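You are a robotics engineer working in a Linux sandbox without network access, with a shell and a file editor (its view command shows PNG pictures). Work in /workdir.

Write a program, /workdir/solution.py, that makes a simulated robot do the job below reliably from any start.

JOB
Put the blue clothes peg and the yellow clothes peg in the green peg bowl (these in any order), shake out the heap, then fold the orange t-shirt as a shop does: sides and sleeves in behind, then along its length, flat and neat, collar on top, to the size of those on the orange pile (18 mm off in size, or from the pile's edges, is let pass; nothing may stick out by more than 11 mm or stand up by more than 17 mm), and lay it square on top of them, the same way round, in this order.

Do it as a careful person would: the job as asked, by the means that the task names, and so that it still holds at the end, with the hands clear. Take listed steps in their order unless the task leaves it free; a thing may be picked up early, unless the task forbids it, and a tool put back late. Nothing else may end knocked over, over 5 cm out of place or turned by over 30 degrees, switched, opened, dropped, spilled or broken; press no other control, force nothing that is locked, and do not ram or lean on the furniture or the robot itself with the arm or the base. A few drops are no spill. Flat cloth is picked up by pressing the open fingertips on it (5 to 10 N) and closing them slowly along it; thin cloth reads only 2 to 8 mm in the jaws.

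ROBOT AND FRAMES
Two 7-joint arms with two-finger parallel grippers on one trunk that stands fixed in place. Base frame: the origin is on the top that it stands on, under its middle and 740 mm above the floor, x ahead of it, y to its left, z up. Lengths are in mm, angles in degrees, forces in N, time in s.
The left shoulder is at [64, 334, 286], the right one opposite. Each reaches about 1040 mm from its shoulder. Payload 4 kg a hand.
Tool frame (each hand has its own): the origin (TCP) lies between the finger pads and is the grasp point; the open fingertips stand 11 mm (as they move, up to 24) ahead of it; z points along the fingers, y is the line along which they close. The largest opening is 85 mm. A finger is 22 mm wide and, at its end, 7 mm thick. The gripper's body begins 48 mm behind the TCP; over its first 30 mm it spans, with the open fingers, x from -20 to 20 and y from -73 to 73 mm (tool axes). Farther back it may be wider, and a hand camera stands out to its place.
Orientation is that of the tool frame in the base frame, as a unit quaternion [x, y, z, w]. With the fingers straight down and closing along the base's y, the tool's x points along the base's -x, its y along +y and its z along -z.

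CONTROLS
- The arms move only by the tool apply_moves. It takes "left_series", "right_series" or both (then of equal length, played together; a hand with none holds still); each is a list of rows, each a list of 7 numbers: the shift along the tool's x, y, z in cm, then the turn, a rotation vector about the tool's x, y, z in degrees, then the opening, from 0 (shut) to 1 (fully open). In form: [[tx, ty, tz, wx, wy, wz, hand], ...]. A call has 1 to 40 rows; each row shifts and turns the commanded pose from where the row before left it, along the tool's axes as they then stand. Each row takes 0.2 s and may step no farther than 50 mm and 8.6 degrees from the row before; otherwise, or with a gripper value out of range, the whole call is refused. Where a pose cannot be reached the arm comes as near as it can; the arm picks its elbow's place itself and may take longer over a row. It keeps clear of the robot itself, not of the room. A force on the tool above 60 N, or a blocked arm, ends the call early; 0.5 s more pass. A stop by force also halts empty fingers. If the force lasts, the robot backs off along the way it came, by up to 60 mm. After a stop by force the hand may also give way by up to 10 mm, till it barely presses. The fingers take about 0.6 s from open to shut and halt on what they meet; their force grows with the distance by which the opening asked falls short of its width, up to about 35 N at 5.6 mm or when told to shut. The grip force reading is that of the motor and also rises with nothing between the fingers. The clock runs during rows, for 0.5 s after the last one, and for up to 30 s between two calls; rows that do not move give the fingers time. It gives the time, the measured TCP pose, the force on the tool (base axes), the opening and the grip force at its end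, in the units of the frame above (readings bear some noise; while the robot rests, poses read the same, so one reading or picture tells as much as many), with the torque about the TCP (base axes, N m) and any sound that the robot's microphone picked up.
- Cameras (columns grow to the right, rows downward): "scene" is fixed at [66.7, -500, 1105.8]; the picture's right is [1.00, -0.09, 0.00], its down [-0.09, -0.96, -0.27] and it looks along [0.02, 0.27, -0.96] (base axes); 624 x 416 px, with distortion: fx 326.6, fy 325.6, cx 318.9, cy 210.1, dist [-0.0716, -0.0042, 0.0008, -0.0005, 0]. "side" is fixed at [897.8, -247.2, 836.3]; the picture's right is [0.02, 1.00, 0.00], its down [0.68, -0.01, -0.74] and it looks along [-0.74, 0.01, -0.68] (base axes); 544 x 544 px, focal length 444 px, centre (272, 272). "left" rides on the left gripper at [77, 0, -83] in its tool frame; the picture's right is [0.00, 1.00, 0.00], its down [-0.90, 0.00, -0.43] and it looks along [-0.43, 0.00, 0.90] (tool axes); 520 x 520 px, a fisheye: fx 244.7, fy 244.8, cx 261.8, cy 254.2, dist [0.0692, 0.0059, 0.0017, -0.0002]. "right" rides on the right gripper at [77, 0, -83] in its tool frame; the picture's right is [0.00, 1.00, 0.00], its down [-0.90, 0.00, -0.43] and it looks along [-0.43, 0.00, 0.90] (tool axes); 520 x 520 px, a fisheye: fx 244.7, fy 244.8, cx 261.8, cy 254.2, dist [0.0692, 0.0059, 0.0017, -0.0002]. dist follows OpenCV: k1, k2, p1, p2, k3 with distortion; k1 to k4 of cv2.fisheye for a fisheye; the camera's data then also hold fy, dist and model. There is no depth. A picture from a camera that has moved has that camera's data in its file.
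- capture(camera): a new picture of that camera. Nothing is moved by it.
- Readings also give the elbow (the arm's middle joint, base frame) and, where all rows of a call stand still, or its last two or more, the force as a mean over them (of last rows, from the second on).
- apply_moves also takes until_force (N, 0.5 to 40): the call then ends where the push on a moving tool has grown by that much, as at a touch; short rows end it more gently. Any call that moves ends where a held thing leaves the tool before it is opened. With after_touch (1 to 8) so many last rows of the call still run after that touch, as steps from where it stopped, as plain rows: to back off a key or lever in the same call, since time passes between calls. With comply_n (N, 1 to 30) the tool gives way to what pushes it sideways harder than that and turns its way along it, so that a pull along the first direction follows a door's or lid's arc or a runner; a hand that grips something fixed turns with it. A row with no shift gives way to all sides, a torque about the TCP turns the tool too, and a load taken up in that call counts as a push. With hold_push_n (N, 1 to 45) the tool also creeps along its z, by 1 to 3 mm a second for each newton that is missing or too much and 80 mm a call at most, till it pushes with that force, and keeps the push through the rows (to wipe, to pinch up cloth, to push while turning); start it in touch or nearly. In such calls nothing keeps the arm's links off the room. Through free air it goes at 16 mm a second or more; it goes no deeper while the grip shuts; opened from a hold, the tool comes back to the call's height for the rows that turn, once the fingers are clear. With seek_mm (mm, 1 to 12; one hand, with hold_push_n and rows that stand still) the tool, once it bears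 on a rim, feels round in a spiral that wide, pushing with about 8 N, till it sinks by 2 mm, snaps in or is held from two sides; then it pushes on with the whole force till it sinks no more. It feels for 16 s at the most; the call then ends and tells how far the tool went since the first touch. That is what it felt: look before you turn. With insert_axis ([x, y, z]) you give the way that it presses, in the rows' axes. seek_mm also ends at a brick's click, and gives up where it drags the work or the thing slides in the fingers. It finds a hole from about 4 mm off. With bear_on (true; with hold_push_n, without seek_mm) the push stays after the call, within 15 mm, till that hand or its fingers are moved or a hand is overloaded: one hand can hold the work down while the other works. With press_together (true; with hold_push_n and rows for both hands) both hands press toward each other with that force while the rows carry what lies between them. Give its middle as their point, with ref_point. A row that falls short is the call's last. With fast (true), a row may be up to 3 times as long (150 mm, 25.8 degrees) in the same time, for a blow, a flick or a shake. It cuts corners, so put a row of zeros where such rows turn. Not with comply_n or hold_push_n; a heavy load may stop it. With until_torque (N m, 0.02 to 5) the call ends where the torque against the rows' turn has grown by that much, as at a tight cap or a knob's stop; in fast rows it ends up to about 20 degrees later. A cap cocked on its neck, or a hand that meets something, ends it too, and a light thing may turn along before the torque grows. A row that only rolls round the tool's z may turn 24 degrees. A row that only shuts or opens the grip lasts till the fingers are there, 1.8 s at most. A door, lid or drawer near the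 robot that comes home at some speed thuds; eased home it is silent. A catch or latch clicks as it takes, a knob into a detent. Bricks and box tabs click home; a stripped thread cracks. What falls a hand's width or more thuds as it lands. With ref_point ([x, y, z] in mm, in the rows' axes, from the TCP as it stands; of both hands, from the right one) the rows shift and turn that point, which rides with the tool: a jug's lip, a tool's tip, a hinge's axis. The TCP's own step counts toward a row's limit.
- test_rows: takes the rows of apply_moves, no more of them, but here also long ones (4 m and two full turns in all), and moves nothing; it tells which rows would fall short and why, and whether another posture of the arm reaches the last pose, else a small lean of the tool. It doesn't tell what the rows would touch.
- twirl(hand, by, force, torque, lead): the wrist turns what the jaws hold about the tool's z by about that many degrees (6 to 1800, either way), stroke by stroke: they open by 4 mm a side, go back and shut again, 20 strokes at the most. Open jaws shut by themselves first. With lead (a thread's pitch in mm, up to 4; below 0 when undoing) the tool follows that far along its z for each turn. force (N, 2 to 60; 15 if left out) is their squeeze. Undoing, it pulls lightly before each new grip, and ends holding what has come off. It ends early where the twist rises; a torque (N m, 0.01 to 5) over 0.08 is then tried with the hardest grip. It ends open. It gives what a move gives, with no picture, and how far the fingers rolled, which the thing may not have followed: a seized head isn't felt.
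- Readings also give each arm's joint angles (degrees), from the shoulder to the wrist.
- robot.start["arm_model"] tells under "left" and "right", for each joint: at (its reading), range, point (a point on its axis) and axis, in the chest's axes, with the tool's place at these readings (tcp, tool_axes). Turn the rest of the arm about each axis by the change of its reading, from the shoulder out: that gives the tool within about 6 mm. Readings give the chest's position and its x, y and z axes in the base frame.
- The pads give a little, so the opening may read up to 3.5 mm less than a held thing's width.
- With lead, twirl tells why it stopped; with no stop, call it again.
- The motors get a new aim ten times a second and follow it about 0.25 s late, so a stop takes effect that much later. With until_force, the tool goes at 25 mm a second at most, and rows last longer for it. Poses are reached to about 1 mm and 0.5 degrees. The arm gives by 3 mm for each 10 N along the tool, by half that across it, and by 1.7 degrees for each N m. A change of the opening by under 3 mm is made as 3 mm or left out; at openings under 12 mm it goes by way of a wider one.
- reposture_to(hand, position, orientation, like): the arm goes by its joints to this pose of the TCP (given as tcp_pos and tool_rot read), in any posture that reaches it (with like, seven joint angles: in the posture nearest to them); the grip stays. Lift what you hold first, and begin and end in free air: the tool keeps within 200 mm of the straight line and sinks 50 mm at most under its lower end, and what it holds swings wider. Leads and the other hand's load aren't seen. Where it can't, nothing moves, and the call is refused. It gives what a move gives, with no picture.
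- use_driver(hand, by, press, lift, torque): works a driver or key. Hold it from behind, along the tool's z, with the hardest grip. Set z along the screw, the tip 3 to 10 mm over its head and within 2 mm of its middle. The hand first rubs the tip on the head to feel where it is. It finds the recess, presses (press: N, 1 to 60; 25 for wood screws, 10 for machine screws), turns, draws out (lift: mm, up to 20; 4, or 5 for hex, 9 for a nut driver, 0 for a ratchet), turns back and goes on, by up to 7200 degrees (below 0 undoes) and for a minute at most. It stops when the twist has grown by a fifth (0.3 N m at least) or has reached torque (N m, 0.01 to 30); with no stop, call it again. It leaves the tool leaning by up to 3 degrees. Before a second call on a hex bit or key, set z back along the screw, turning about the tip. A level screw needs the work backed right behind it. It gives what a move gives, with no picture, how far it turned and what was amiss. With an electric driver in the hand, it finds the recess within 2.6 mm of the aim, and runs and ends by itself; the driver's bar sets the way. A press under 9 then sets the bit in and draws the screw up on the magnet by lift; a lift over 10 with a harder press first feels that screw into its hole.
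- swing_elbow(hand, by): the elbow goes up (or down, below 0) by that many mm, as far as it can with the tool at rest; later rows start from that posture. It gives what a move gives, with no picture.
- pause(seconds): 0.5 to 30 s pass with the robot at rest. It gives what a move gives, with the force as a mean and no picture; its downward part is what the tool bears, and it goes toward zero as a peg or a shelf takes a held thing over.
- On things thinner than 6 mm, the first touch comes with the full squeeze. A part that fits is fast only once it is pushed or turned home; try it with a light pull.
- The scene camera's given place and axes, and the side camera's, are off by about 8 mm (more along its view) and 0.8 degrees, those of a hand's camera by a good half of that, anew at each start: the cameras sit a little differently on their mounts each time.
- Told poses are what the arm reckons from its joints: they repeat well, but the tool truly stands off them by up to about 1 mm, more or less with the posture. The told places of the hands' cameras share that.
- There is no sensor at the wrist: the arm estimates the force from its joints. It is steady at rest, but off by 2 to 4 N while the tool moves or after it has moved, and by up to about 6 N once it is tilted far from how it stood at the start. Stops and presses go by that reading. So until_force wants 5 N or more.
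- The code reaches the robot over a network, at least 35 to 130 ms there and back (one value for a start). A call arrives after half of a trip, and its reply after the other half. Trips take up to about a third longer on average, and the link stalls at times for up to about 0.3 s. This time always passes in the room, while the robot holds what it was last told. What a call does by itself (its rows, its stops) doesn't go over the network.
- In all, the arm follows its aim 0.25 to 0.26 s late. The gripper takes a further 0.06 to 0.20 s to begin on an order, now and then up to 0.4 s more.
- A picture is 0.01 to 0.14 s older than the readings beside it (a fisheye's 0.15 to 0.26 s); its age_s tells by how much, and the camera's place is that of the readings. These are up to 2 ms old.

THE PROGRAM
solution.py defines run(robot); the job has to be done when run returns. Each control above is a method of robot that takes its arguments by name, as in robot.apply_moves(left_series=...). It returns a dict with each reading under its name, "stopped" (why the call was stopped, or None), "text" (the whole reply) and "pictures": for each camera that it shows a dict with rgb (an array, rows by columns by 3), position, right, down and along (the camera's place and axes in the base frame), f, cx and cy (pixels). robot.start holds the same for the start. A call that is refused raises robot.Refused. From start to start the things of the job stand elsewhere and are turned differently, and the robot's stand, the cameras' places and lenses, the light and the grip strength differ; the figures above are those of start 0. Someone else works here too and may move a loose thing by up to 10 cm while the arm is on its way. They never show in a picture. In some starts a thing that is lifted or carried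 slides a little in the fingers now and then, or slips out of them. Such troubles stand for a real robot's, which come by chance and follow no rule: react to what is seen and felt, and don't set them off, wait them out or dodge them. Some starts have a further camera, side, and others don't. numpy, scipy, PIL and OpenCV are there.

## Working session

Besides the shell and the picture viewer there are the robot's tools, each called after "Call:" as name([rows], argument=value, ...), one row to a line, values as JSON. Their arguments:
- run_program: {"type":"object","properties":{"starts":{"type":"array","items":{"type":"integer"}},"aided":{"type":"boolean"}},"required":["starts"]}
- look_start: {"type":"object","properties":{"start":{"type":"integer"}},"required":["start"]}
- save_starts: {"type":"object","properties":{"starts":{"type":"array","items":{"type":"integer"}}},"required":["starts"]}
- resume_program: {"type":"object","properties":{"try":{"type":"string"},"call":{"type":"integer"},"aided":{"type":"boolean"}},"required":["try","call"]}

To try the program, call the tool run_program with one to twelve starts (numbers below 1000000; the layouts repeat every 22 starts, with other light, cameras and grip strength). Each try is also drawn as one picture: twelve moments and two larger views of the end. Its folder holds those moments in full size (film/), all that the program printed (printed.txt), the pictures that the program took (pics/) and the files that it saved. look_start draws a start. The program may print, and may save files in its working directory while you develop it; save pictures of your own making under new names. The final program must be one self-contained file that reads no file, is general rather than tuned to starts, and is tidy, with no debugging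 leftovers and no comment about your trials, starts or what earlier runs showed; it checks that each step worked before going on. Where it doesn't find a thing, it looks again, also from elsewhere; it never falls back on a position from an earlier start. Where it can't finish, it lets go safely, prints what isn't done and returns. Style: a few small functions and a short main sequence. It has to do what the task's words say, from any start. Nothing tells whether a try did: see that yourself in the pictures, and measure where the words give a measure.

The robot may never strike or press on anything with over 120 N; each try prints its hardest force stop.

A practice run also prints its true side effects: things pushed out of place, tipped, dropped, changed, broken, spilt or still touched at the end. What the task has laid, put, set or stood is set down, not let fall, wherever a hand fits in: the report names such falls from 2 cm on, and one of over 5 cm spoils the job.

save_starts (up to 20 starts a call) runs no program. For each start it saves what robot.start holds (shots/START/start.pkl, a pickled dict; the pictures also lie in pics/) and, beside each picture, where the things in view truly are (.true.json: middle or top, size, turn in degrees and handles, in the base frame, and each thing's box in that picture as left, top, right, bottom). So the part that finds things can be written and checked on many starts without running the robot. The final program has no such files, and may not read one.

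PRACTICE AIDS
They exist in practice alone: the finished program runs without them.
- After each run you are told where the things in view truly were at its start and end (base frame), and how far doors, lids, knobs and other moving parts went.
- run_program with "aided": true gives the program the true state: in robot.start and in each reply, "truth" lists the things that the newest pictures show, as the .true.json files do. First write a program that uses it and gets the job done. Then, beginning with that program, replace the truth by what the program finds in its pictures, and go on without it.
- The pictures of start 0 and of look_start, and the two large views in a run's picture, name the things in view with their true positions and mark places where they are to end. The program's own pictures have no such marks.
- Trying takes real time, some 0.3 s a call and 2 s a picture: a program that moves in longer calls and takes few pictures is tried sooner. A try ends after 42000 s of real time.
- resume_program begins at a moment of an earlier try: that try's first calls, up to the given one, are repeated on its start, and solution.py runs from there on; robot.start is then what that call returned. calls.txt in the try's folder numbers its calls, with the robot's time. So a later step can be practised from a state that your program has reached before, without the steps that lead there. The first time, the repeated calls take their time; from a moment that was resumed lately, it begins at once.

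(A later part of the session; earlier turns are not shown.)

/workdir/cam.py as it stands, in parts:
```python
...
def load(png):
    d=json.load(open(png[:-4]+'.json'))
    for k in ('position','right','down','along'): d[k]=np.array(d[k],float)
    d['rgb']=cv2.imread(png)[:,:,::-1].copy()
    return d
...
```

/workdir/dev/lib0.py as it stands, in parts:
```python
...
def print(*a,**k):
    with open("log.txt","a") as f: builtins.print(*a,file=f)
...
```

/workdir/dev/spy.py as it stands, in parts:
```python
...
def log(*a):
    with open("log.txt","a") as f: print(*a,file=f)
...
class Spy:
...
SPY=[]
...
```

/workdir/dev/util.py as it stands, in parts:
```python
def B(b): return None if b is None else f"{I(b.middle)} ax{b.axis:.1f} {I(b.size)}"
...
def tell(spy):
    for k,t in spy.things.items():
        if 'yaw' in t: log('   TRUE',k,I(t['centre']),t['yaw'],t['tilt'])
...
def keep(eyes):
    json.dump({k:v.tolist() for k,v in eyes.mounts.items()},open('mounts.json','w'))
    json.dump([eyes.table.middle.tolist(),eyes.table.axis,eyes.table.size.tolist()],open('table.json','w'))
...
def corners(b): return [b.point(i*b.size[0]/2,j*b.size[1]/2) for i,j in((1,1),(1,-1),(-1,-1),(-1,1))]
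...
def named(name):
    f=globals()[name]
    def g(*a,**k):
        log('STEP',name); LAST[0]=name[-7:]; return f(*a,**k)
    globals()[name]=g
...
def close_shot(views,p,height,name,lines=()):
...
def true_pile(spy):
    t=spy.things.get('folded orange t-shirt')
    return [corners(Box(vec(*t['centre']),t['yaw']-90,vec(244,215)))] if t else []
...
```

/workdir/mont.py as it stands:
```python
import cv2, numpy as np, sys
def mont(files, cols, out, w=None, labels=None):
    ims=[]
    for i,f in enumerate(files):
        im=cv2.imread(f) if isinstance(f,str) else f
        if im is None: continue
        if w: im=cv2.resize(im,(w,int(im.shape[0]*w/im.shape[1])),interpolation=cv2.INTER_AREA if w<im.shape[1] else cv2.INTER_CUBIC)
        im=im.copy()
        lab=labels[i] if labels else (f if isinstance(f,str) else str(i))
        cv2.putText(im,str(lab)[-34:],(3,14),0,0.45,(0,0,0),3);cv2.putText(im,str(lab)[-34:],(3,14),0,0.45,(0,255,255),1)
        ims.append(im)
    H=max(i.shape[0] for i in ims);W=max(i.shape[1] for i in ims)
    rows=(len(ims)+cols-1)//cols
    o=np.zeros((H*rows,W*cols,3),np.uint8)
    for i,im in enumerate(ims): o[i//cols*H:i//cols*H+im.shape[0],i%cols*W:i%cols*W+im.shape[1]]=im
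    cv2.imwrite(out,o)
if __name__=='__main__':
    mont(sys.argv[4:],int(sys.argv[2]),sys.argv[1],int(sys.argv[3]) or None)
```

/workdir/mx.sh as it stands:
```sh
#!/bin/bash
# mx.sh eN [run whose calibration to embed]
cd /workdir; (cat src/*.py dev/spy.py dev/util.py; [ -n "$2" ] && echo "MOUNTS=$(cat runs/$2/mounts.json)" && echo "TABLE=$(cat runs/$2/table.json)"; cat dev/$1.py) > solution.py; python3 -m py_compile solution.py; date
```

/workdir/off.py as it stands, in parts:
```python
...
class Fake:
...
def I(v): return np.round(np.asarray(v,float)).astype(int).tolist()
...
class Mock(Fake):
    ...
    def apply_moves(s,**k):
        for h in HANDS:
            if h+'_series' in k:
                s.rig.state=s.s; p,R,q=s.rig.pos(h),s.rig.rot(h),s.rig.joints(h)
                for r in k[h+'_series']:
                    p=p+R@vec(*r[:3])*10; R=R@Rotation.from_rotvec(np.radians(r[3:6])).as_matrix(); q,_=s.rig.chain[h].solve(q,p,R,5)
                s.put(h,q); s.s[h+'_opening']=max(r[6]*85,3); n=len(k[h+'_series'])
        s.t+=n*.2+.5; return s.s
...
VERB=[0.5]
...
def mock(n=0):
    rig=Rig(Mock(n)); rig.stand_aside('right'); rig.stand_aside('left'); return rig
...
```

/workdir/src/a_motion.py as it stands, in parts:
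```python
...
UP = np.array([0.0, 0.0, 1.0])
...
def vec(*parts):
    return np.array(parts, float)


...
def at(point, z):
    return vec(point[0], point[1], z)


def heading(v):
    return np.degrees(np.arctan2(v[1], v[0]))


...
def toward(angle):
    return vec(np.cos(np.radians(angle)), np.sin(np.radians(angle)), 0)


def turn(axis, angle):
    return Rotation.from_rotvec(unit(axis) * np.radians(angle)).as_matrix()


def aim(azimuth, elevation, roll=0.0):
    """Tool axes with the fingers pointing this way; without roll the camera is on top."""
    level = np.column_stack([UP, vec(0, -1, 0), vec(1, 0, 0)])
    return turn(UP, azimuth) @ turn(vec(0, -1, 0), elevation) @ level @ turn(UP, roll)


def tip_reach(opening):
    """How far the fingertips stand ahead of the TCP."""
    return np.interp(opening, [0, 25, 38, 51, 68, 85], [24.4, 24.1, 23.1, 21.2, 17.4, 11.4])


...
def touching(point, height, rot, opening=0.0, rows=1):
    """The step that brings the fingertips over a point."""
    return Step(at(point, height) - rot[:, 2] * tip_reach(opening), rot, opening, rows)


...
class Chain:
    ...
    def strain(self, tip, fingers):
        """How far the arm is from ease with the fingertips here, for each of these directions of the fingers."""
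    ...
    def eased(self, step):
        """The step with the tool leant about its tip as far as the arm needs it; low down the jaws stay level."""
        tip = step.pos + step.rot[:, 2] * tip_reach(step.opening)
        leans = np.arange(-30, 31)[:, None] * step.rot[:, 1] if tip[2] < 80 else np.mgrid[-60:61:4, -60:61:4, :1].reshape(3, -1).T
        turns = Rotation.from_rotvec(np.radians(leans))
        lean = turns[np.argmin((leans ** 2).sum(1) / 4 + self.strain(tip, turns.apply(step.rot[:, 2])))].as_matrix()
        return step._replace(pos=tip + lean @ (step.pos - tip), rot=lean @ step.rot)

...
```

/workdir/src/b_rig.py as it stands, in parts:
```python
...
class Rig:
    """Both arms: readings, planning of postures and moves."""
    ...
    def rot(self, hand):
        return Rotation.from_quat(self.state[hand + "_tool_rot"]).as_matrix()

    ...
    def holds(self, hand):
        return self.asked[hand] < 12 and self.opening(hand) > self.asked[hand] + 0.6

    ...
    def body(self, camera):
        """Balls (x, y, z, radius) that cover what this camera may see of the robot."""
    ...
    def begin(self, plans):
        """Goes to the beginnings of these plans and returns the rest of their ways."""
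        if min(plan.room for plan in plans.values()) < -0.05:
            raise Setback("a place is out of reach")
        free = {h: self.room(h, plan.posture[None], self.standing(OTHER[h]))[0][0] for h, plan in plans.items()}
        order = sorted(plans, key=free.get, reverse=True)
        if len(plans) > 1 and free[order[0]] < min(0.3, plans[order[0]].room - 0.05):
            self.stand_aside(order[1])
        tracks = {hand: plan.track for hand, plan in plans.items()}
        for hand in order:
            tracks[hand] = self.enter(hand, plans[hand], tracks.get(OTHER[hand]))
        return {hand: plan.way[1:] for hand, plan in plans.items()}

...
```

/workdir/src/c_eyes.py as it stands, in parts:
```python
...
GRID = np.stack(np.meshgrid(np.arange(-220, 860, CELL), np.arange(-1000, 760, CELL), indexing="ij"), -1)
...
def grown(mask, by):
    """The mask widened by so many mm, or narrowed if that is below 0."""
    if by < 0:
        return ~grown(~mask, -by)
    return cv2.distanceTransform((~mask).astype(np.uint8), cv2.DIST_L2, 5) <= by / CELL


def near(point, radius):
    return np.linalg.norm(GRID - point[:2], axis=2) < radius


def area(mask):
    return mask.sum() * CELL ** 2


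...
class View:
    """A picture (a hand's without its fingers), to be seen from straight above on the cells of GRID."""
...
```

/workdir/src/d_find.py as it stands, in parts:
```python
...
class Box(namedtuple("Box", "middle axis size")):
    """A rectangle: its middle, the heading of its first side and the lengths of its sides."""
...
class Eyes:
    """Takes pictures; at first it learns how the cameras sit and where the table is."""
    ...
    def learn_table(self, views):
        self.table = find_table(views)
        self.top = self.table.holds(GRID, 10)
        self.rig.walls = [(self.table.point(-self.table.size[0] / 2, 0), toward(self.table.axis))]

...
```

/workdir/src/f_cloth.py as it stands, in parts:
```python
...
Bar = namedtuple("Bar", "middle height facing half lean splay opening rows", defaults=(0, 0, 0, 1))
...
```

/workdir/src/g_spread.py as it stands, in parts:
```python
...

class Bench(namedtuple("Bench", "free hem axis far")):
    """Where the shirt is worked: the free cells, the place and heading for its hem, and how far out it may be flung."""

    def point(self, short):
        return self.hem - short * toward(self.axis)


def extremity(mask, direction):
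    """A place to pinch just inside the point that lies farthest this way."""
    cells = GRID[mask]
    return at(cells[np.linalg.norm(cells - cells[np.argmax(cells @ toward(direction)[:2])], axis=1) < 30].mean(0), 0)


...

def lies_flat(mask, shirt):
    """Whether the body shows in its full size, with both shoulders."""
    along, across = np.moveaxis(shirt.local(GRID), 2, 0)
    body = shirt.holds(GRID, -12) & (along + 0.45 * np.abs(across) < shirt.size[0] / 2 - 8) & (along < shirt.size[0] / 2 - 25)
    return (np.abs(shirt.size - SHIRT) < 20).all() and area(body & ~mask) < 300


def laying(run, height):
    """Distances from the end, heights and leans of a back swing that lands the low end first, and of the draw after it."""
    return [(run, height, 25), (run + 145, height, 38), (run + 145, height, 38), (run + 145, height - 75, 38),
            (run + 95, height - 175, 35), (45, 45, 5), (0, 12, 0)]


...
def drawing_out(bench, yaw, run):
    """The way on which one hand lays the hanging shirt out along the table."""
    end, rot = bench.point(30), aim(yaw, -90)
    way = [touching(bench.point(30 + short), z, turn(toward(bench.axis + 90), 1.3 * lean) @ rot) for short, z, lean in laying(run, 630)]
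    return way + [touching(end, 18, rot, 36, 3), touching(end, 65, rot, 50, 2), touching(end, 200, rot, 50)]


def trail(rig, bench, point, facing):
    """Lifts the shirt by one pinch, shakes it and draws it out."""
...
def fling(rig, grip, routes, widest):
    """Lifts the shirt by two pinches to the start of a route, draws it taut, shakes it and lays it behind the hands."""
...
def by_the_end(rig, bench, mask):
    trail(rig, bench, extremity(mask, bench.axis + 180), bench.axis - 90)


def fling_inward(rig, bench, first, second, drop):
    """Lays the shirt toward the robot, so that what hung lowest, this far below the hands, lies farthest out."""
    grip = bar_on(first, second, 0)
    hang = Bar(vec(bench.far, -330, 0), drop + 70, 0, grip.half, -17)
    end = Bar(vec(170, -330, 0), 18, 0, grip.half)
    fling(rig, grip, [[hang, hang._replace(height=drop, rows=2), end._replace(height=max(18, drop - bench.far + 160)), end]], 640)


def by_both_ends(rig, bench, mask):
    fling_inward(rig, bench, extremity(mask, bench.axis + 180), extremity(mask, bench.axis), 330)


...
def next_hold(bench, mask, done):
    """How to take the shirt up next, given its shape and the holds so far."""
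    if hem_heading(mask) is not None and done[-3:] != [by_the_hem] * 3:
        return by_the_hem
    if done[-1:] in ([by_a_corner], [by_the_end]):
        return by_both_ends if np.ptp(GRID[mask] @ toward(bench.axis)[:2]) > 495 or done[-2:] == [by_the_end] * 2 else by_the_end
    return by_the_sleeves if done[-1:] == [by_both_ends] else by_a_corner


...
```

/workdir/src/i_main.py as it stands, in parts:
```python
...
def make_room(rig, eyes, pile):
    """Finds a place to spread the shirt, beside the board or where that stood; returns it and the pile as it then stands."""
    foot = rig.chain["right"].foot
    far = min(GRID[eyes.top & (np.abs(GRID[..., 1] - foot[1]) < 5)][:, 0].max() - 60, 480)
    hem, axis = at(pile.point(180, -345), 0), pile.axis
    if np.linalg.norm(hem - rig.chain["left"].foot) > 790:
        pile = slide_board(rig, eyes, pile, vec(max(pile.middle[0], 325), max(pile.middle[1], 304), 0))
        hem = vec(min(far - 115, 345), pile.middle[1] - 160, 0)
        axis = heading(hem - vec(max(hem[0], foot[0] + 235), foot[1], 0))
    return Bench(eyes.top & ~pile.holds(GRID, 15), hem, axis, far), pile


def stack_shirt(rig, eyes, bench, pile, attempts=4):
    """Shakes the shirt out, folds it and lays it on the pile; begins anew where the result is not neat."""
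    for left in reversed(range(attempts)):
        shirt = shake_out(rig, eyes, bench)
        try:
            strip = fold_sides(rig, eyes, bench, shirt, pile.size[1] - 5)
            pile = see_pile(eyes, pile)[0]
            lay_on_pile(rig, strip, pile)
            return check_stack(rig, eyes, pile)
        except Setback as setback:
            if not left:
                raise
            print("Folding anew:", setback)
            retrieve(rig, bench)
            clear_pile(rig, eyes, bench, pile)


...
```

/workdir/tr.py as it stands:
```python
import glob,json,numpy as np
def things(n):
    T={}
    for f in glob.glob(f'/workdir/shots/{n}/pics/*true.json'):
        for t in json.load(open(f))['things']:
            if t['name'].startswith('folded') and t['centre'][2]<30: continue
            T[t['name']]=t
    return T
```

View /workdir/pics/t.png

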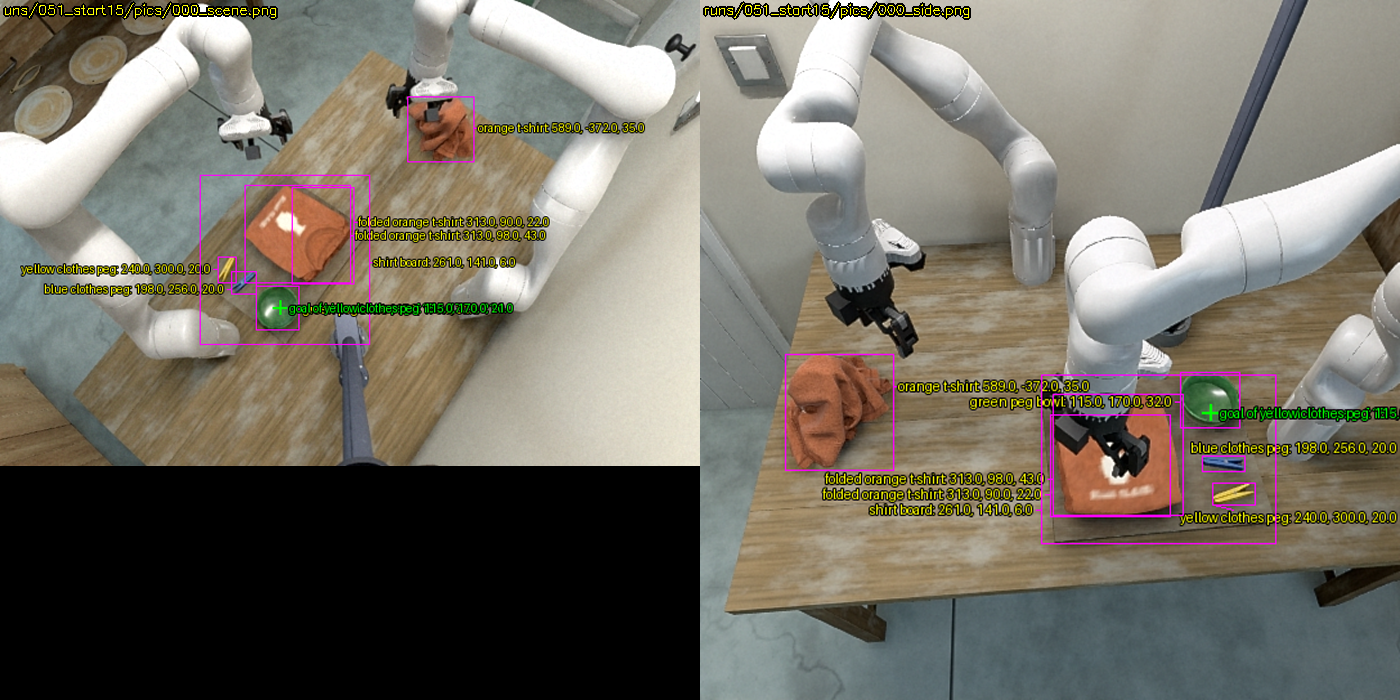

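```bash
cd /workdir && python3 - <<'E'
import re
p='src/g_spread.py'; s=open(p).read()
s=s.replace('''class Bench(namedtuple("Bench", "free hem axis far")):
    """Where the shirt is worked: the free cells, the place and heading for its hem, and how far out it may be flung."""

    def point(self, short):
        return self.hem - short * toward(self.axis)
''','''class Bench(namedtuple("Bench", "free hem axis lane far")):
    """The free cells, the place and heading for the hem, the heading to trail the shirt along, how far out to fling it."""

    def point(self, short):
        return self.hem - short * toward(self.axis)
''')
s=s.replace('''    end, rot = bench.point(30), aim(yaw, -90)
    way = [touching(bench.point(30 + short), z, turn(toward(bench.axis + 90), 1.3 * lean) @ rot) for short, z, lean in laying(run, 630)]
''','''    end, rot = bench.hem - 30 * toward(bench.lane), aim(yaw, -90)
    way = [touching(end - short * toward(bench.lane), z, turn(toward(bench.lane + 90), 1.3 * lean) @ rot) for short, z, lean in laying(run, 630)]
''')
s=s.replace("trail(rig, bench, extremity(mask, bench.axis + 180), bench.axis - 90)","trail(rig, bench, extremity(mask, bench.lane + 180), bench.lane - 90)")
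s=s.replace("extremity(mask, bench.axis + 180), extremity(mask, bench.axis), 330)","extremity(mask, bench.lane + 180), extremity(mask, bench.lane), 330)")
s=s.replace("np.ptp(GRID[mask] @ toward(bench.axis)[:2]) > 495","np.ptp(GRID[mask] @ toward(bench.lane)[:2]) > 495")
s=s.replace('''    end = Bar(vec(170, -330, 0), 18, 0, grip.half)
    fling(rig, grip, [[hang, hang._replace(height=drop, rows=2), end._replace(height=max(18, drop - bench.far + 160)), end]], 640)''','''    run = min(bench.far - 170, 320)
    end = Bar(hang.middle - vec(run, 0, 0), 18, 0, grip.half)
    fling(rig, grip, [[hang, hang._replace(height=drop, rows=2), end._replace(height=max(18, drop - run - 10)), end]], 640)''')
open(p,'w').write(s)
p='src/i_main.py'; s=open(p).read()
a=s.index('    far = min('); b=s.index('def stack_shirt')
s=s[:a]+'''    far = min(GRID[eyes.top & (np.abs(GRID[..., 1] - foot[1]) < 5)][:, 0].max() - 60, 670)
    hem, axis, lane = at(pile.point(-65, -143), 0), pile.axis + 90, 90
    if np.linalg.norm(hem - rig.chain["left"].foot) > 530:
        pile = slide_board(rig, eyes, pile, vec(max(pile.middle[0], 325), max(pile.middle[1], 304), 0))
        hem = vec(min(far - 115, 345), pile.middle[1] - 160, 0)
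        axis = lane = heading(hem - vec(max(hem[0], foot[0] + 235), foot[1], 0))
    return Bench(eyes.top & ~pile.holds(GRID, 15), hem, axis, lane, far), pile


'''+s[b:]
open(p,'w').write(s)
E
cat > t3.py <<'E'
from off import *
from tr import things
import sys
VERB[0]=.25
def attempt_(name,f,*a):
    try: f(*a); print(name,'ok',end='; ')
    except Setback as e: print(name,'SETBACK',e)
M=lambda r,k: np.load(f'runs/040_start{r}/m{k:02d}.npz')['mask']
def slide_board(rig,eyes,pile,goal): return pile._replace(middle=at(goal,48)+vec(0,6,0))
import off; off.slide_board=slide_board
for n in map(int,sys.argv[1:]):
    r=Rig(Fake(n)); Z={c:np.zeros(6) for c in ('left','right','scene')}
    rig=mock(n); e=Eyes.__new__(Eyes); e.rig=rig; e.learn_table([View(r.state['pictures'][c],c,Z,r.body(c)) for c in Z]); e.snap=lambda c:None
    if n==14: e.top&=GRID[...,0]<425
    t=things(n)['folded orange t-shirt']; print({k:v for k,v in things(n)['shirt board'].items() if k in('centre','size','yaw')})
    bench,pile=make_room(rig,e,Box(at(t['centre'],48),t['yaw']-91,vec(230,206)))
    print('\n==',n,'table',I(e.table.middle),round(e.table.axis),I(e.table.size),'bench',I(bench.hem),round(bench.axis),bench.far,'pile',I(pile.middle),pile.axis)
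    def box(short,l,w,b=bench): return Box(b.point(short),b.axis+180,vec(l,w))
    lane=bench._replace(axis=bench.lane)
    attempt_('round',e.look_round); attempt_('see',e.look,{"left": bench.point(150), "right": bench.point(520)})
    flat=box(220,472,346)
    for name,f,m in (('corner',by_a_corner,near(vec(*things(n)['orange t-shirt']['centre']),95)),('end',by_the_end,box(240,450,90,lane).holds(GRID)),('D',by_both_ends,box(280,530,90,lane).holds(GRID)),('S',by_the_sleeves,np.roll(M(1,4),int(bench.far-470)//2,0)),('H',by_the_hem,np.roll(M(1,5),int(bench.far-470)//2,0)),('H2',by_the_hem,flat.holds(GRID)&~near(bench.point(460),120))):
        attempt_(name,f,rig,bench,m)
    attempt_('flip',by_the_hem,rig,bench,m,True)
    attempt_('t1',tuck,rig,flat,94); attempt_('t2',tuck,rig,flat,-88); attempt_('look',e.look_at,pile.middle)
    attempt_('lay',lay_on_pile,rig,flat,pile)
    for a,c in((-90,90),(-90,-90),(90,0)): attempt_('pat',pat,rig,pile.point(a,c)+40*UP,56)
    attempt_('off',trail,rig,bench,pile.point(-85,-70),pile.axis)
E
./py t3.py 15 14
```

```text
{'centre': [261.0, 141.0, 6.0], 'size': [380.0, 300.0, 12.0], 'yaw': 136.0}

== 15 table [191, -46, 0] 47 [805, 1264] bench [371, -48, 0] 136 670 pile [313, 98, 48] 46.0
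round ok; see ok; corner ok; end ok; D ok; S ok; H SETBACK a move fell short
H2 ok; flip SETBACK a move fell short
t1 ok; t2 ok; look ok;    right room -1.07 at leg 5.00 miss 0 alone 1.44 q[12, 43, -21, 51, 18, 99, 18] p[574, -162, 284] z[-13, -14, -98]
lay SETBACK a place is out of reach
pat ok; pat ok; pat ok; off ok; {'centre': [228.0, -58.0, 6.0], 'size': [380.0, 300.0, 12.0], 'yaw': 93.0}

== 14 table [231, -167, 0] 0 [904, 1212] bench [249, 150, 0] 95 364.0 pile [325, 310, 48] 3.0
round ok; see ok; corner ok; end ok; D ok;    left room -0.85 at leg 0.88 miss 0 alone -0.85 q[87, 24, -2, 121, 1, 35, -33] p[66, -20, 105] z[0, 0, -100]
S SETBACK a place is out of reach
H ok;    left room -0.10 at leg 3.38 miss 1 alone -0.10 q[75, 25, 27, 145, -48, 35, -9] p[96, 137, 70] z[-32, -1, -95]
   right room 0.16 at leg 11.00 miss 0 alone 0.78 q[11, 16, -44, 75, 44, 106, -48] p[439, -216, 460] z[28, -50, -82]
H2 SETBACK a place is out of reach
   left room -0.05 at leg 6.88 miss 0 alone -0.05 q[35, -12, -13, 82, -15, 102, -6] p[158, 86, 503] z[-8, -23, -97]
flip ok; t1 ok;    right room -0.01 at leg 7.12 miss 0 alone -0.01 q[47, 41, -23, 144, 49, 38, -23] p[179, -265, 38] z[5, -50, -87]
t2 ok; look ok; lay ok; pat ok; pat ok; pat ok; off ok; 
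```

```bash
cd /workdir && python3 - <<'E'
p='src/a_motion.py'; s=open(p).read()
old=s[s.index('        """The step with the tool leant'):s.index('        return step._replace(pos=tip')]
new='''        """The step with the tool leant about its tip as far as the arm needs it; low down the jaws stay nearly level."""
        tip = step.pos + step.rot[:, 2] * tip_reach(step.opening)
        leans, awry = np.mgrid[-60:61:4, -60:61:4, :1].reshape(3, -1).T, 0
        if tip[2] < 80:
            level, awry = np.mgrid[-30:31, -4:5:4].reshape(2, -1)
            leans = np.outer(level, step.rot[:, 1]) + np.outer(awry, np.cross(UP, step.rot[:, 1]))
        turns = Rotation.from_rotvec(np.radians(leans))
        costs = (leans ** 2).sum(1) / 4 + 45 * awry ** 2 + self.strain(tip, turns.apply(step.rot[:, 2]))
        lean = turns[costs.argmin()].as_matrix()
'''
s=s.replace(old,new); open(p,'w').write(s)
p='src/g_spread.py'; s=open(p).read()
s=s.replace('''def lies_flat(mask, shirt):
    """Whether the body shows in its full size, with both shoulders."""''','''def lies_flat(mask, shirt, free):
    """Whether the body shows in its full size, with both shoulders, as far as it lies on the table."""''')
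s=s.replace("area(body & ~mask) < 300","area(body & grown(free, -10) & ~mask) < 300").replace("lies_flat(mask, shirt)\n","lies_flat(mask, shirt, bench.free)\n")
open(p,'w').write(s)
p='off.py'; s=open(p).read()
s=s.replace("                for r in k[h+'_series']:\n","                for r in k[h+'_series'][:2 if 'until_force' in k and len(k)>2 else None]:\n")
open(p,'w').write(s)
E
./py t3.py 15 14 1
```

```text
{'centre': [261.0, 141.0, 6.0], 'size': [380.0, 300.0, 12.0], 'yaw': 136.0}

== 15 table [191, -46, 0] 47 [805, 1264] bench [371, -48, 0] 136 670 pile [313, 98, 48] 46.0
round ok; see ok; corner ok; end ok; D ok; S ok; H ok; H2 ok; flip ok; t1 ok; t2 ok; look ok;    right room -1.03 at leg 1.00 miss 0 alone 2.58 q[10, 59, -29, 60, 30, 85, 8] p[575, -160, 90] z[-21, -22, -95]
lay SETBACK a place is out of reach
pat ok; pat ok; pat ok; off ok; {'centre': [228.0, -58.0, 6.0], 'size': [380.0, 300.0, 12.0], 'yaw': 93.0}

== 14 table [231, -167, 0] 0 [904, 1212] bench [249, 150, 0] 95 364.0 pile [325, 310, 48] 3.0
round ok; see ok; corner ok; end ok; D ok;    left room -0.85 at leg 0.88 miss 0 alone -0.85 q[87, 24, -2, 121, 1, 35, -33] p[66, -20, 105] z[0, 0, -100]
S SETBACK a place is out of reach
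H ok;    left room -0.10 at leg 3.38 miss 1 alone -0.10 q[75, 25, 27, 145, -48, 35, -9] p[96, 137, 70] z[-32, -1, -95]
   right room 0.16 at leg 11.00 miss 0 alone 0.78 q[11, 16, -44, 75, 44, 106, -48] p[439, -216, 460] z[28, -50, -82]
H2 SETBACK a place is out of reach
   left room -0.05 at leg 6.88 miss 0 alone -0.05 q[35, -12, -13, 82, -15, 102, -6] p[158, 86, 503] z[-8, -23, -97]
flip ok; t1 ok;    right room -0.01 at leg 7.12 miss 0 alone -0.01 q[47, 41, -23, 144, 49, 38, -23] p[179, -265, 38] z[5, -50, -87]
t2 ok; look ok; lay ok; pat ok; pat ok; pat ok; off ok; {'centre': [280.0, -19.0, 6.0], 'size': [380.0, 300.0, 12.0], 'yaw': 99.0}

== 1 table [146, -161, 0] 0 [734, 1200] bench [345, 150, 0] 90 462.0 pile [325, 310, 48] 9.0
round ok; see ok; corner ok; end ok; D ok; S ok; H ok; H2 ok; flip ok; t1 ok; t2 ok; look ok; lay ok; pat ok; pat ok; pat ok; off ok; 
```

```bash
cd /workdir && python3 - <<'E'
p='src/g_spread.py'; s=open(p).read()
s=s.replace('''class Bench(namedtuple("Bench", "free hem axis lane far")):
    """The free cells, the place and heading for the hem, the heading to trail the shirt along, how far out to fling it."""
''','''class Bench(namedtuple("Bench", "free hem axis far")):
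    """Where the shirt is worked: the free cells, the place and heading for its hem, and how far out it may be flung."""
''')
s=s.replace('''    end, rot = bench.hem - 30 * toward(bench.lane), aim(yaw, -90)
    way = [touching(end - short * toward(bench.lane), z,''','''    end, rot = bench.point(30), aim(yaw, -90)
    way = [touching(bench.point(30 + short), z,''').replace('bench.lane','bench.axis')
open(p,'w').write(s)
p='src/i_main.py'; s=open(p).read()
s=s.replace("hem, axis, lane = at(pile.point(-65, -143), 0), pile.axis + 90, 90","hem, axis = at(pile.point(HA, HC), 0), pile.axis + HD").replace("axis = lane =","axis =").replace("axis, lane, far","axis, far").replace("> 530:","> 640:")
open(p,'w').write(s)
s=open('t3.py').read()
s=s.replace("lane=bench._replace(axis=bench.lane)","lane=bench").replace("import off;","import off; off.HA,off.HC,off.HD=map(float,os.environ.get('H','50 -280 34').split());")
open('t3.py','w').write(s)
E
for H in "50 -298 24" "40 -288 34" "0 -288 34" "30 -275 42"; do H="$H" ./py t3.py 15 | tail -n +3; echo; done
```

```text
== 15 table [191, -46, 0] 47 [805, 1264] bench [345, 150, 0] 90 670 pile [325, 310, 48] 46.0
round ok; see ok; corner ok; end ok; D ok; S ok; H ok; H2 ok; flip ok; t1 ok; t2 ok; look ok;    right room -18.07 at leg 12.00 miss 361 alone -1.60 q[26, 101, 59, 2, 71, -93, -126] p[453, 337, 84] z[-66, 39, -65]
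lay SETBACK a place is out of reach
pat ok; pat ok; pat ok; off ok; 
== 15 table [191, -46, 0] 47 [805, 1264] bench [548, -73, 0] 80 670 pile [313, 98, 48] 46.0
round ok; see ok; corner ok; end ok; D ok; S ok; H ok; H2 ok;    left room 0.15 at leg 9.38 miss 0 alone 0.15 q[39, 78, -116, 24, 88, 20, 170] p[628, -467, 514] z[34, -94, 5]
flip ok; t1 ok; t2 ok; look ok; lay ok; pat ok; pat ok; pat ok; off ok; 
== 15 table [191, -46, 0] 47 [805, 1264] bench [520, -102, 0] 80 670 pile [313, 98, 48] 46.0
round ok; see ok; corner ok; end ok; D ok; S ok; H ok; H2 ok;    left room 0.24 at leg 9.88 miss 0 alone 0.24 q[43, 75, -99, 21, -106, -15, 168] p[600, -496, 514] z[34, -94, 5]
flip ok; t1 ok; t2 ok; look ok; lay ok; pat ok; pat ok; pat ok; off ok; 
== 15 table [191, -46, 0] 47 [805, 1264] bench [532, -71, 0] 88 670 pile [313, 98, 48] 46.0
round ok; see ok; corner ok; end ok; D ok; S ok; H ok; H2 ok; flip ok; t1 ok; t2 ok; look ok; lay ok; pat ok; pat ok; pat ok; off ok; 
```

```bash
cd /workdir && sed -i 's/at(pile.point(HA, HC), 0), pile.axis + HD/at(pile.point(20, -288), 0), pile.axis + 34/; s/> 640:/> 680:/' src/i_main.py && sed -i 's/plans.values()) < -0.05:/plans.values()) < -0.12:/' src/b_rig.py && cat > dev/all.py <<'E'

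def print(*a,**k):
    import builtins
    if 'file' in k: return builtins.print(*a,**k)
    builtins.print(*a); log('SETBACK',*a)
for _n in ('pat','clear_pile','push_board','take_peg','check_stack'): named(_n)
_relief=relief
NEND=[0]
def relief(views,box):
    p=_relief(views,box); log('RELIEF',len(p),I(np.percentile(p[:,2],[1,10,50,90,99,100])) if len(p) else '', I(p[p[:,2].argmax()]) if len(p) else '')
    NEND[0]+=1; close_shot(views,box.middle,70,f'end{NEND[0]}',true_pile(SPY[0])+[corners(box._replace(size=box.size+30))]); return p
_mr=make_room
def make_room(rig,eyes,pile):
    keep(eyes); b,p=_mr(rig,eyes,pile); log('BENCH',I(b.hem),b.axis,b.far,'pile',B(p)); json.dump([b.hem.tolist(),b.axis,b.far,p.middle.tolist(),p.axis,p.size.tolist(),pile.middle.tolist()],open('bench.json','w')); return b,p
_run=run
@guarded
def run(robot):
    spy=Spy(robot); SPY.append(spy); _run(spy); tell(spy)
E
./mx.sh all
```

```text
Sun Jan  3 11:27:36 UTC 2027
```

Call:
run_program(starts=[14,15,12,10,16,17], aided=true)

```text
start 14: the program ran to its end; ended at 684 s after 422 calls; force stops 0; side effects: pile board was pushed out of place; class tee is still touched; picture: runs/052_start14/film.png
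truly, at the start (base frame, mm): blue clothes peg middle [244.0, 76.0, 20.0], turned -144.0 degrees; green peg bowl middle [142.0, 63.0, 32.0], turned 93.0 degrees; yellow clothes peg middle [322.0, 72.0, 20.0], turned 105.0 degrees; orange t-shirt middle [35.0, -627.0, 35.0], its own corners (two of the hem, then the upper outer ends) [[114.0, -616.0, 2.0], [44.0, -650.0, 1.0], [-2.0, -533.0, 1.0], [109.0, -686.0, 3.0]], the middle of its top edge [-67.0, -596.0, 2.0], 18% lying open; folded orange t-shirt middle [237.0, -125.0, 43.0], turned 94.0 degrees; folded orange t-shirt middle [232.0, -131.0, 22.0], turned 91.0 degrees; shirt board middle [228.0, -58.0, 6.0], turned 93.0 degrees
truly, at the end (base frame, mm): blue clothes peg middle [185.0, 274.0, 27.0], turned -101.0 degrees; green peg bowl middle [195.0, 272.0, 32.0], turned 77.0 degrees; yellow clothes peg middle [207.0, 270.0, 28.0], turned 78.0 degrees; orange t-shirt middle [247.0, -130.0, 3.0], its own corners (two of the hem, then the upper outer ends) [[44.0, 24.0, 2.0], [291.0, -61.0, 14.0], [424.0, -147.0, -137.0], [96.0, -222.0, 3.0]], the middle of its top edge [297.0, -286.0, 2.0], 45% lying open; folded orange t-shirt middle [240.0, 66.0, 43.0], turned 79.0 degrees; folded orange t-shirt middle [233.0, 61.0, 22.0], turned 76.0 degrees; shirt board middle [249.0, 133.0, 6.0], turned 78.0 degrees
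Taking the shirt anew: a place is out of reach
Taking the shirt anew: a place is out of reach
Taking the shirt anew: a place is out of reach
Taking the shirt anew: a place is out of reach
Taking the shirt anew: a place is out of reach
Taking the shirt anew: a place is out of reach
Taking the shirt anew: a place is out of reach
Taking the shirt anew: a place is out of reach
Taking the shirt anew: a place is out of reach
Not done: the shirt is not folded neatly on the pile (the pile is not in sight).

start 15: the program ran to its end; ended at 276 s after 171 calls; force stops 0; side effects: none; picture: runs/052_start15/film.png
truly, at the start (base frame, mm): blue clothes peg middle [198.0, 256.0, 20.0], turned 124.0 degrees; green peg bowl middle [115.0, 170.0, 32.0], turned 136.0 degrees; yellow clothes peg middle [240.0, 300.0, 20.0], turned 148.0 degrees; orange t-shirt middle [589.0, -372.0, 35.0], its own corners (two of the hem, then the upper outer ends) [[633.0, -306.0, 2.0], [611.0, -382.0, 2.0], [494.0, -336.0, 1.0], [681.0, -357.0, 3.0]], the middle of its top edge [497.0, -427.0, 2.0], 18% lying open; folded orange t-shirt middle [313.0, 98.0, 43.0], turned 137.0 degrees; folded orange t-shirt middle [313.0, 90.0, 22.0], turned 135.0 degrees; shirt board middle [261.0, 141.0, 6.0], turned 136.0 degrees
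truly, at the end (base frame, mm): blue clothes peg middle [198.0, 256.0, 20.0], turned 124.0 degrees; green peg bowl middle [115.0, 170.0, 32.0], turned 136.0 degrees; yellow clothes peg middle [240.0, 300.0, 20.0], turned 148.0 degrees; orange t-shirt middle [589.0, -372.0, 35.0], its own corners (two of the hem, then the upper outer ends) [[633.0, -306.0, 2.0], [611.0, -382.0, 2.0], [494.0, -336.0, 1.0], [681.0, -357.0, 3.0]], the middle of its top edge [497.0, -427.0, 2.0], 18% lying open; folded orange t-shirt middle [313.0, 98.0, 43.0], turned 137.0 degrees; folded orange t-shirt middle [313.0, 90.0, 22.0], turned 135.0 degrees; shirt board middle [261.0, 141.0, 6.0], turned 136.0 degrees
truly, parts that move: light switch rocker turns from -7 (shut) to 7 (open) degrees: 7 at the start, 7 to 7 on the way, 7 at the end
Taking the peg anew: a move fell short
Taking the peg anew: a move fell short
Taking the peg anew: a move fell short
Taking the peg anew: a move fell short
Taking the peg anew: a move fell short
Taking the peg anew: a move fell short
Taking the peg anew: a move fell short
Taking the peg anew: a move fell short
Not done: the pegs are not in the bowl and the shirt is not folded neatly on the pile (a peg does not get into the bowl).

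start 12: the program ran to its end; ended at 486 s after 274 calls; force stops 0; side effects: none; picture: runs/052_start12/film.png
truly, at the start (base frame, mm): blue clothes peg middle [355.0, 122.0, 20.0], turned -61.0 degrees; green peg bowl middle [251.0, 82.0, 32.0], turned 100.0 degrees; yellow clothes peg middle [429.0, 114.0, 20.0], turned 112.0 degrees; orange t-shirt middle [205.0, -622.0, 35.0], its own corners (two of the hem, then the upper outer ends) [[284.0, -610.0, 2.0], [213.0, -645.0, 2.0], [167.0, -529.0, 1.0], [279.0, -680.0, 3.0]], the middle of its top edge [103.0, -592.0, 2.0], 18% lying open; folded orange t-shirt middle [370.0, -92.0, 43.0], turned 102.0 degrees; folded orange t-shirt middle [366.0, -99.0, 22.0], turned 99.0 degrees; shirt board middle [353.0, -27.0, 6.0], turned 100.0 degrees
truly, at the end (base frame, mm): blue clothes peg middle [271.0, 98.0, 28.0], turned -100.0 degrees; green peg bowl middle [284.0, 96.0, 32.0], turned 94.0 degrees; yellow clothes peg middle [295.0, 96.0, 28.0], turned 85.0 degrees; orange t-shirt middle [387.0, -93.0, 67.0], its own corners (two of the hem, then the upper outer ends) [[282.0, -140.0, 63.0], [285.0, -34.0, 60.0], [340.0, -122.0, 77.0], [334.0, -99.0, 59.0]], the middle of its top edge [266.0, -91.0, 55.0], 27% lying open; folded orange t-shirt middle [383.0, -92.0, 43.0], turned 94.0 degrees; folded orange t-shirt middle [378.0, -99.0, 22.0], turned 91.0 degrees; shirt board middle [374.0, -25.0, 6.0], turned 93.0 degrees
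truly, parts that move: light switch rocker turns from -7 (shut) to 7 (open) degrees: 7 at the start, 7 to 7 on the way, 7 at the end

start 10: the program ran to its end; ended at 830 s after 431 calls; force stops 0; side effects: none; picture: runs/052_start10/film.png
truly, at the start (base frame, mm): blue clothes peg middle [387.0, -2.0, 20.0], turned 80.0 degrees; green peg bowl middle [267.0, -6.0, 32.0], turned 92.0 degrees; yellow clothes peg middle [447.0, 35.0, 20.0], turned 60.0 degrees; orange t-shirt middle [100.0, -706.0, 35.0], its own corners (two of the hem, then the upper outer ends) [[174.0, -735.0, 2.0], [96.0, -730.0, 2.0], [113.0, -606.0, 1.0], [136.0, -793.0, 3.0]], the middle of its top edge [26.0, -629.0, 2.0], 18% lying open; folded orange t-shirt middle [360.0, -195.0, 43.0], turned 93.0 degrees; shirt board middle [352.0, -128.0, 6.0], turned 92.0 degrees; folded orange t-shirt middle [354.0, -201.0, 22.0], turned 91.0 degrees
truly, at the end (base frame, mm): blue clothes peg middle [252.0, 4.0, 28.0], turned 91.0 degrees; green peg bowl middle [266.0, 3.0, 32.0], turned 93.0 degrees; yellow clothes peg middle [277.0, 3.0, 28.0], turned -89.0 degrees; orange t-shirt middle [370.0, -185.0, 67.0], its own corners (two of the hem, then the upper outer ends) [[282.0, -256.0, 72.0], [249.0, -126.0, 67.0], [316.0, -216.0, 70.0], [317.0, -181.0, 61.0]], the middle of its top edge [260.0, -176.0, 64.0], 28% lying open; folded orange t-shirt middle [361.0, -186.0, 43.0], turned 93.0 degrees; folded orange t-shirt middle [355.0, -192.0, 22.0], turned 91.0 degrees; shirt board middle [353.0, -119.0, 6.0], turned 92.0 degrees
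Taking the shirt anew: a move fell short

start 16: the program ran to its end; ended at 1032 s after 536 calls; force stops 0; side effects: none; picture: runs/052_start16/film.png
truly, at the start (base frame, mm): blue clothes peg middle [323.0, 127.0, 20.0], turned -99.0 degrees; green peg bowl middle [225.0, 117.0, 32.0], turned -162.0 degrees; yellow clothes peg middle [389.0, 103.0, 20.0], turned 102.0 degrees; orange t-shirt middle [26.0, -627.0, 35.0], its own corners (two of the hem, then the upper outer ends) [[106.0, -629.0, 2.0], [30.0, -651.0, 2.0], [5.0, -528.0, 1.0], [89.0, -697.0, 3.0]], the middle of its top edge [-69.0, -579.0, 2.0], 18% lying open; folded orange t-shirt middle [293.0, -89.0, 43.0], turned 91.0 degrees; folded orange t-shirt middle [288.0, -95.0, 22.0], turned 88.0 degrees; shirt board middle [288.0, -22.0, 6.0], turned 90.0 degrees
truly, at the end (base frame, mm): blue clothes peg middle [186.0, 91.0, 27.0], turned -89.0 degrees; green peg bowl middle [195.0, 89.0, 32.0], turned -159.0 degrees; yellow clothes peg middle [205.0, 90.0, 28.0], turned 93.0 degrees; orange t-shirt middle [278.0, -101.0, 66.0], its own corners (two of the hem, then the upper outer ends) [[164.0, -181.0, 70.0], [159.0, -19.0, 59.0], [226.0, -133.0, 73.0], [219.0, -103.0, 62.0]], the middle of its top edge [159.0, -97.0, 55.0], 29% lying open; folded orange t-shirt middle [270.0, -99.0, 43.0], turned 93.0 degrees; folded orange t-shirt middle [264.0, -105.0, 22.0], turned 91.0 degrees; shirt board middle [262.0, -32.0, 6.0], turned 92.0 degrees

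start 17: the program ran to its end; ended at 465 s after 255 calls; force stops 0; side effects: none; picture: runs/052_start17/film.png
truly, at the start (base frame, mm): blue clothes peg middle [397.0, 112.0, 20.0], turned 83.0 degrees; green peg bowl middle [287.0, 91.0, 32.0], turned 6.0 degrees; yellow clothes peg middle [457.0, 117.0, 20.0], turned 107.0 degrees; orange t-shirt middle [71.0, -594.0, 35.0], its own corners (two of the hem, then the upper outer ends) [[143.0, -629.0, 2.0], [65.0, -618.0, 2.0], [93.0, -496.0, 1.0], [100.0, -684.0, 3.0]], the middle of its top edge [4.0, -512.0, 2.0], 18% lying open; folded orange t-shirt middle [378.0, -83.0, 43.0], turned 96.0 degrees; folded orange t-shirt middle [373.0, -89.0, 22.0], turned 93.0 degrees; shirt board middle [367.0, -16.0, 6.0], turned 95.0 degrees
truly, at the end (base frame, mm): blue clothes peg middle [284.0, 81.0, 28.0], turned 92.0 degrees; green peg bowl middle [297.0, 82.0, 32.0], turned 6.0 degrees; yellow clothes peg middle [305.0, 81.0, 26.0], turned 92.0 degrees; orange t-shirt middle [395.0, -91.0, 68.0], its own corners (two of the hem, then the upper outer ends) [[316.0, -183.0, 60.0], [293.0, -34.0, 63.0], [334.0, -101.0, 69.0], [340.0, -122.0, 64.0]], the middle of its top edge [280.0, -100.0, 55.0], 28% lying open; folded orange t-shirt middle [389.0, -93.0, 43.0], turned 95.0 degrees; folded orange t-shirt middle [384.0, -99.0, 22.0], turned 93.0 degrees; shirt board middle [378.0, -26.0, 6.0], turned 94.0 degrees
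```

```bash
cd /workdir; for n in 12 10 16 17; do echo == $n; grep -a "STEP\|RELIEF\|SETB\|BENCH\|find_table" runs/052_start$n/log.txt | cut -c1-90 | tr '\n' '|' ; echo; grep -a " T " runs/052_start$n/log.txt | tail -1; done; python3 mont.py pics/t.png 2 900 $(for n in 12 10 16 17; do ls runs/052_start$n/end*.png | tail -1; done)
```

```text
== 12
   > find_table [166, -159, 0] ax0.0 [774, 1196]|   > find_table [165, -155, 0] ax0.0 [772, 1188]|STEP take_peg|STEP take_peg|STEP push_board|STEP push_board|BENCH [345, 152, 0] 90.0 500.0 pile [372, 312, 49] ax3.3 [231, 205]|STEP by_a_corner|STEP by_both_ends|STEP by_the_sleeves|STEP by_the_hem|STEP tuck|STEP tuck|STEP lay_on_pile|STEP check_stack|RELIEF 1014 [75, 78, 86, 93, 96, 96] [322, 255, 96]|STEP pat|RELIEF 1010 [75, 77, 81, 89, 93, 93] [334, 338, 93]|STEP pat|RELIEF 1020 [72, 75, 80, 86, 87, 89] [272, 222, 89]|STEP push_board|STEP push_board|
      T [[282,-140,63],[285,-34,60],[340,-122,77],[334,-99,59]] neck [266,-91,55] open 0.27 top 91.0 C[[493,-183],[496,10],[277,16],[282,-189]]
== 10
   > find_table [217, -208, 0] ax0.0 [876, 1294]|   > find_table [166, -206, 0] ax0.0 [774, 1290]|STEP take_peg|STEP take_peg|STEP push_board|STEP push_board|BENCH [345, 152, 0] 90.0 502.0 pile [358, 312, 50] ax1.3 [230, 205]|STEP by_a_corner|STEP by_both_ends|STEP by_the_sleeves|STEP by_the_hem|SETBACK Taking the shirt anew: a move fell short|STEP by_a_corner|STEP by_the_end|STEP by_the_end|STEP by_both_ends|STEP by_the_sleeves|STEP by_the_hem|STEP by_the_hem|STEP tuck|STEP tuck|STEP lay_on_pile|STEP check_stack|RELIEF 1030 [74, 76, 82, 94, 95, 97] [324, 252, 97]|STEP pat|RELIEF 1056 [74, 76, 82, 88, 92, 94] [430, 224, 94]|STEP pat|RELIEF 1056 [74, 76, 80, 85, 89, 89] [261, 358, 89]|STEP push_board|STEP push_board|
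      T [[282,-256,72],[249,-126,67],[316,-216,70],[317,-181,61]] neck [260,-176,64] open 0.28 top 89.0 C[[485,-272],[475,-91],[261,-73],[282,-305]]
== 16
   > find_table [142, -170, 0] ax0.0 [726, 1218]|   > find_table [140, -156, 0] ax0.0 [722, 1190]|STEP take_peg|STEP take_peg|STEP push_board|STEP push_board|BENCH [335, 152, 0] 90.0 450.0 pile [316, 312, 49] ax-0.8 [229, 206]|STEP by_a_corner|STEP by_the_end|STEP by_the_end|STEP by_both_ends|STEP by_the_sleeves|STEP by_a_corner|STEP by_both_ends|STEP by_the_hem|STEP by_the_hem|STEP by_the_hem|STEP by_a_corner|STEP by_the_end|STEP by_the_end|STEP by_both_ends|STEP by_the_sleeves|STEP by_the_hem|STEP tuck|STEP tuck|STEP lay_on_pile|STEP check_stack|RELIEF 1131 [61, 73, 77, 83, 89, 89] [332, 212, 89]|STEP pat|RELIEF 1146 [61, 73, 77, 82, 85, 85] [219, 211, 85]|STEP push_board|STEP push_board|STEP push_board|
      T [[164,-181,70],[159,-19,59],[226,-133,73],[219,-103,62]] neck [159,-97,55] open 0.29 top 87.0 C[[387,-198],[378,5],[164,6],[189,-222]]
== 17
   > find_table [174, -163, 0] ax0.0 [790, 1204]|   > find_table [167, -156, 0] ax0.0 [776, 1190]|STEP take_peg|STEP take_peg|STEP push_board|STEP push_board|BENCH [345, 154, 0] 90.0 504.0 pile [373, 314, 50] ax3.5 [230, 206]|STEP by_a_corner|STEP by_both_ends|STEP by_the_sleeves|STEP by_the_hem|STEP tuck|STEP tuck|STEP lay_on_pile|STEP check_stack|RELIEF 1102 [70, 73, 82, 90, 91, 93] [331, 216, 93]|STEP push_board|STEP push_board|
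      T [[316,-183,60],[293,-34,63],[334,-101,69],[340,-122,64]] neck [280,-100,55] open 0.28 top 92.0 C[[508,-178],[500,9],[287,21],[304,-212]]
```

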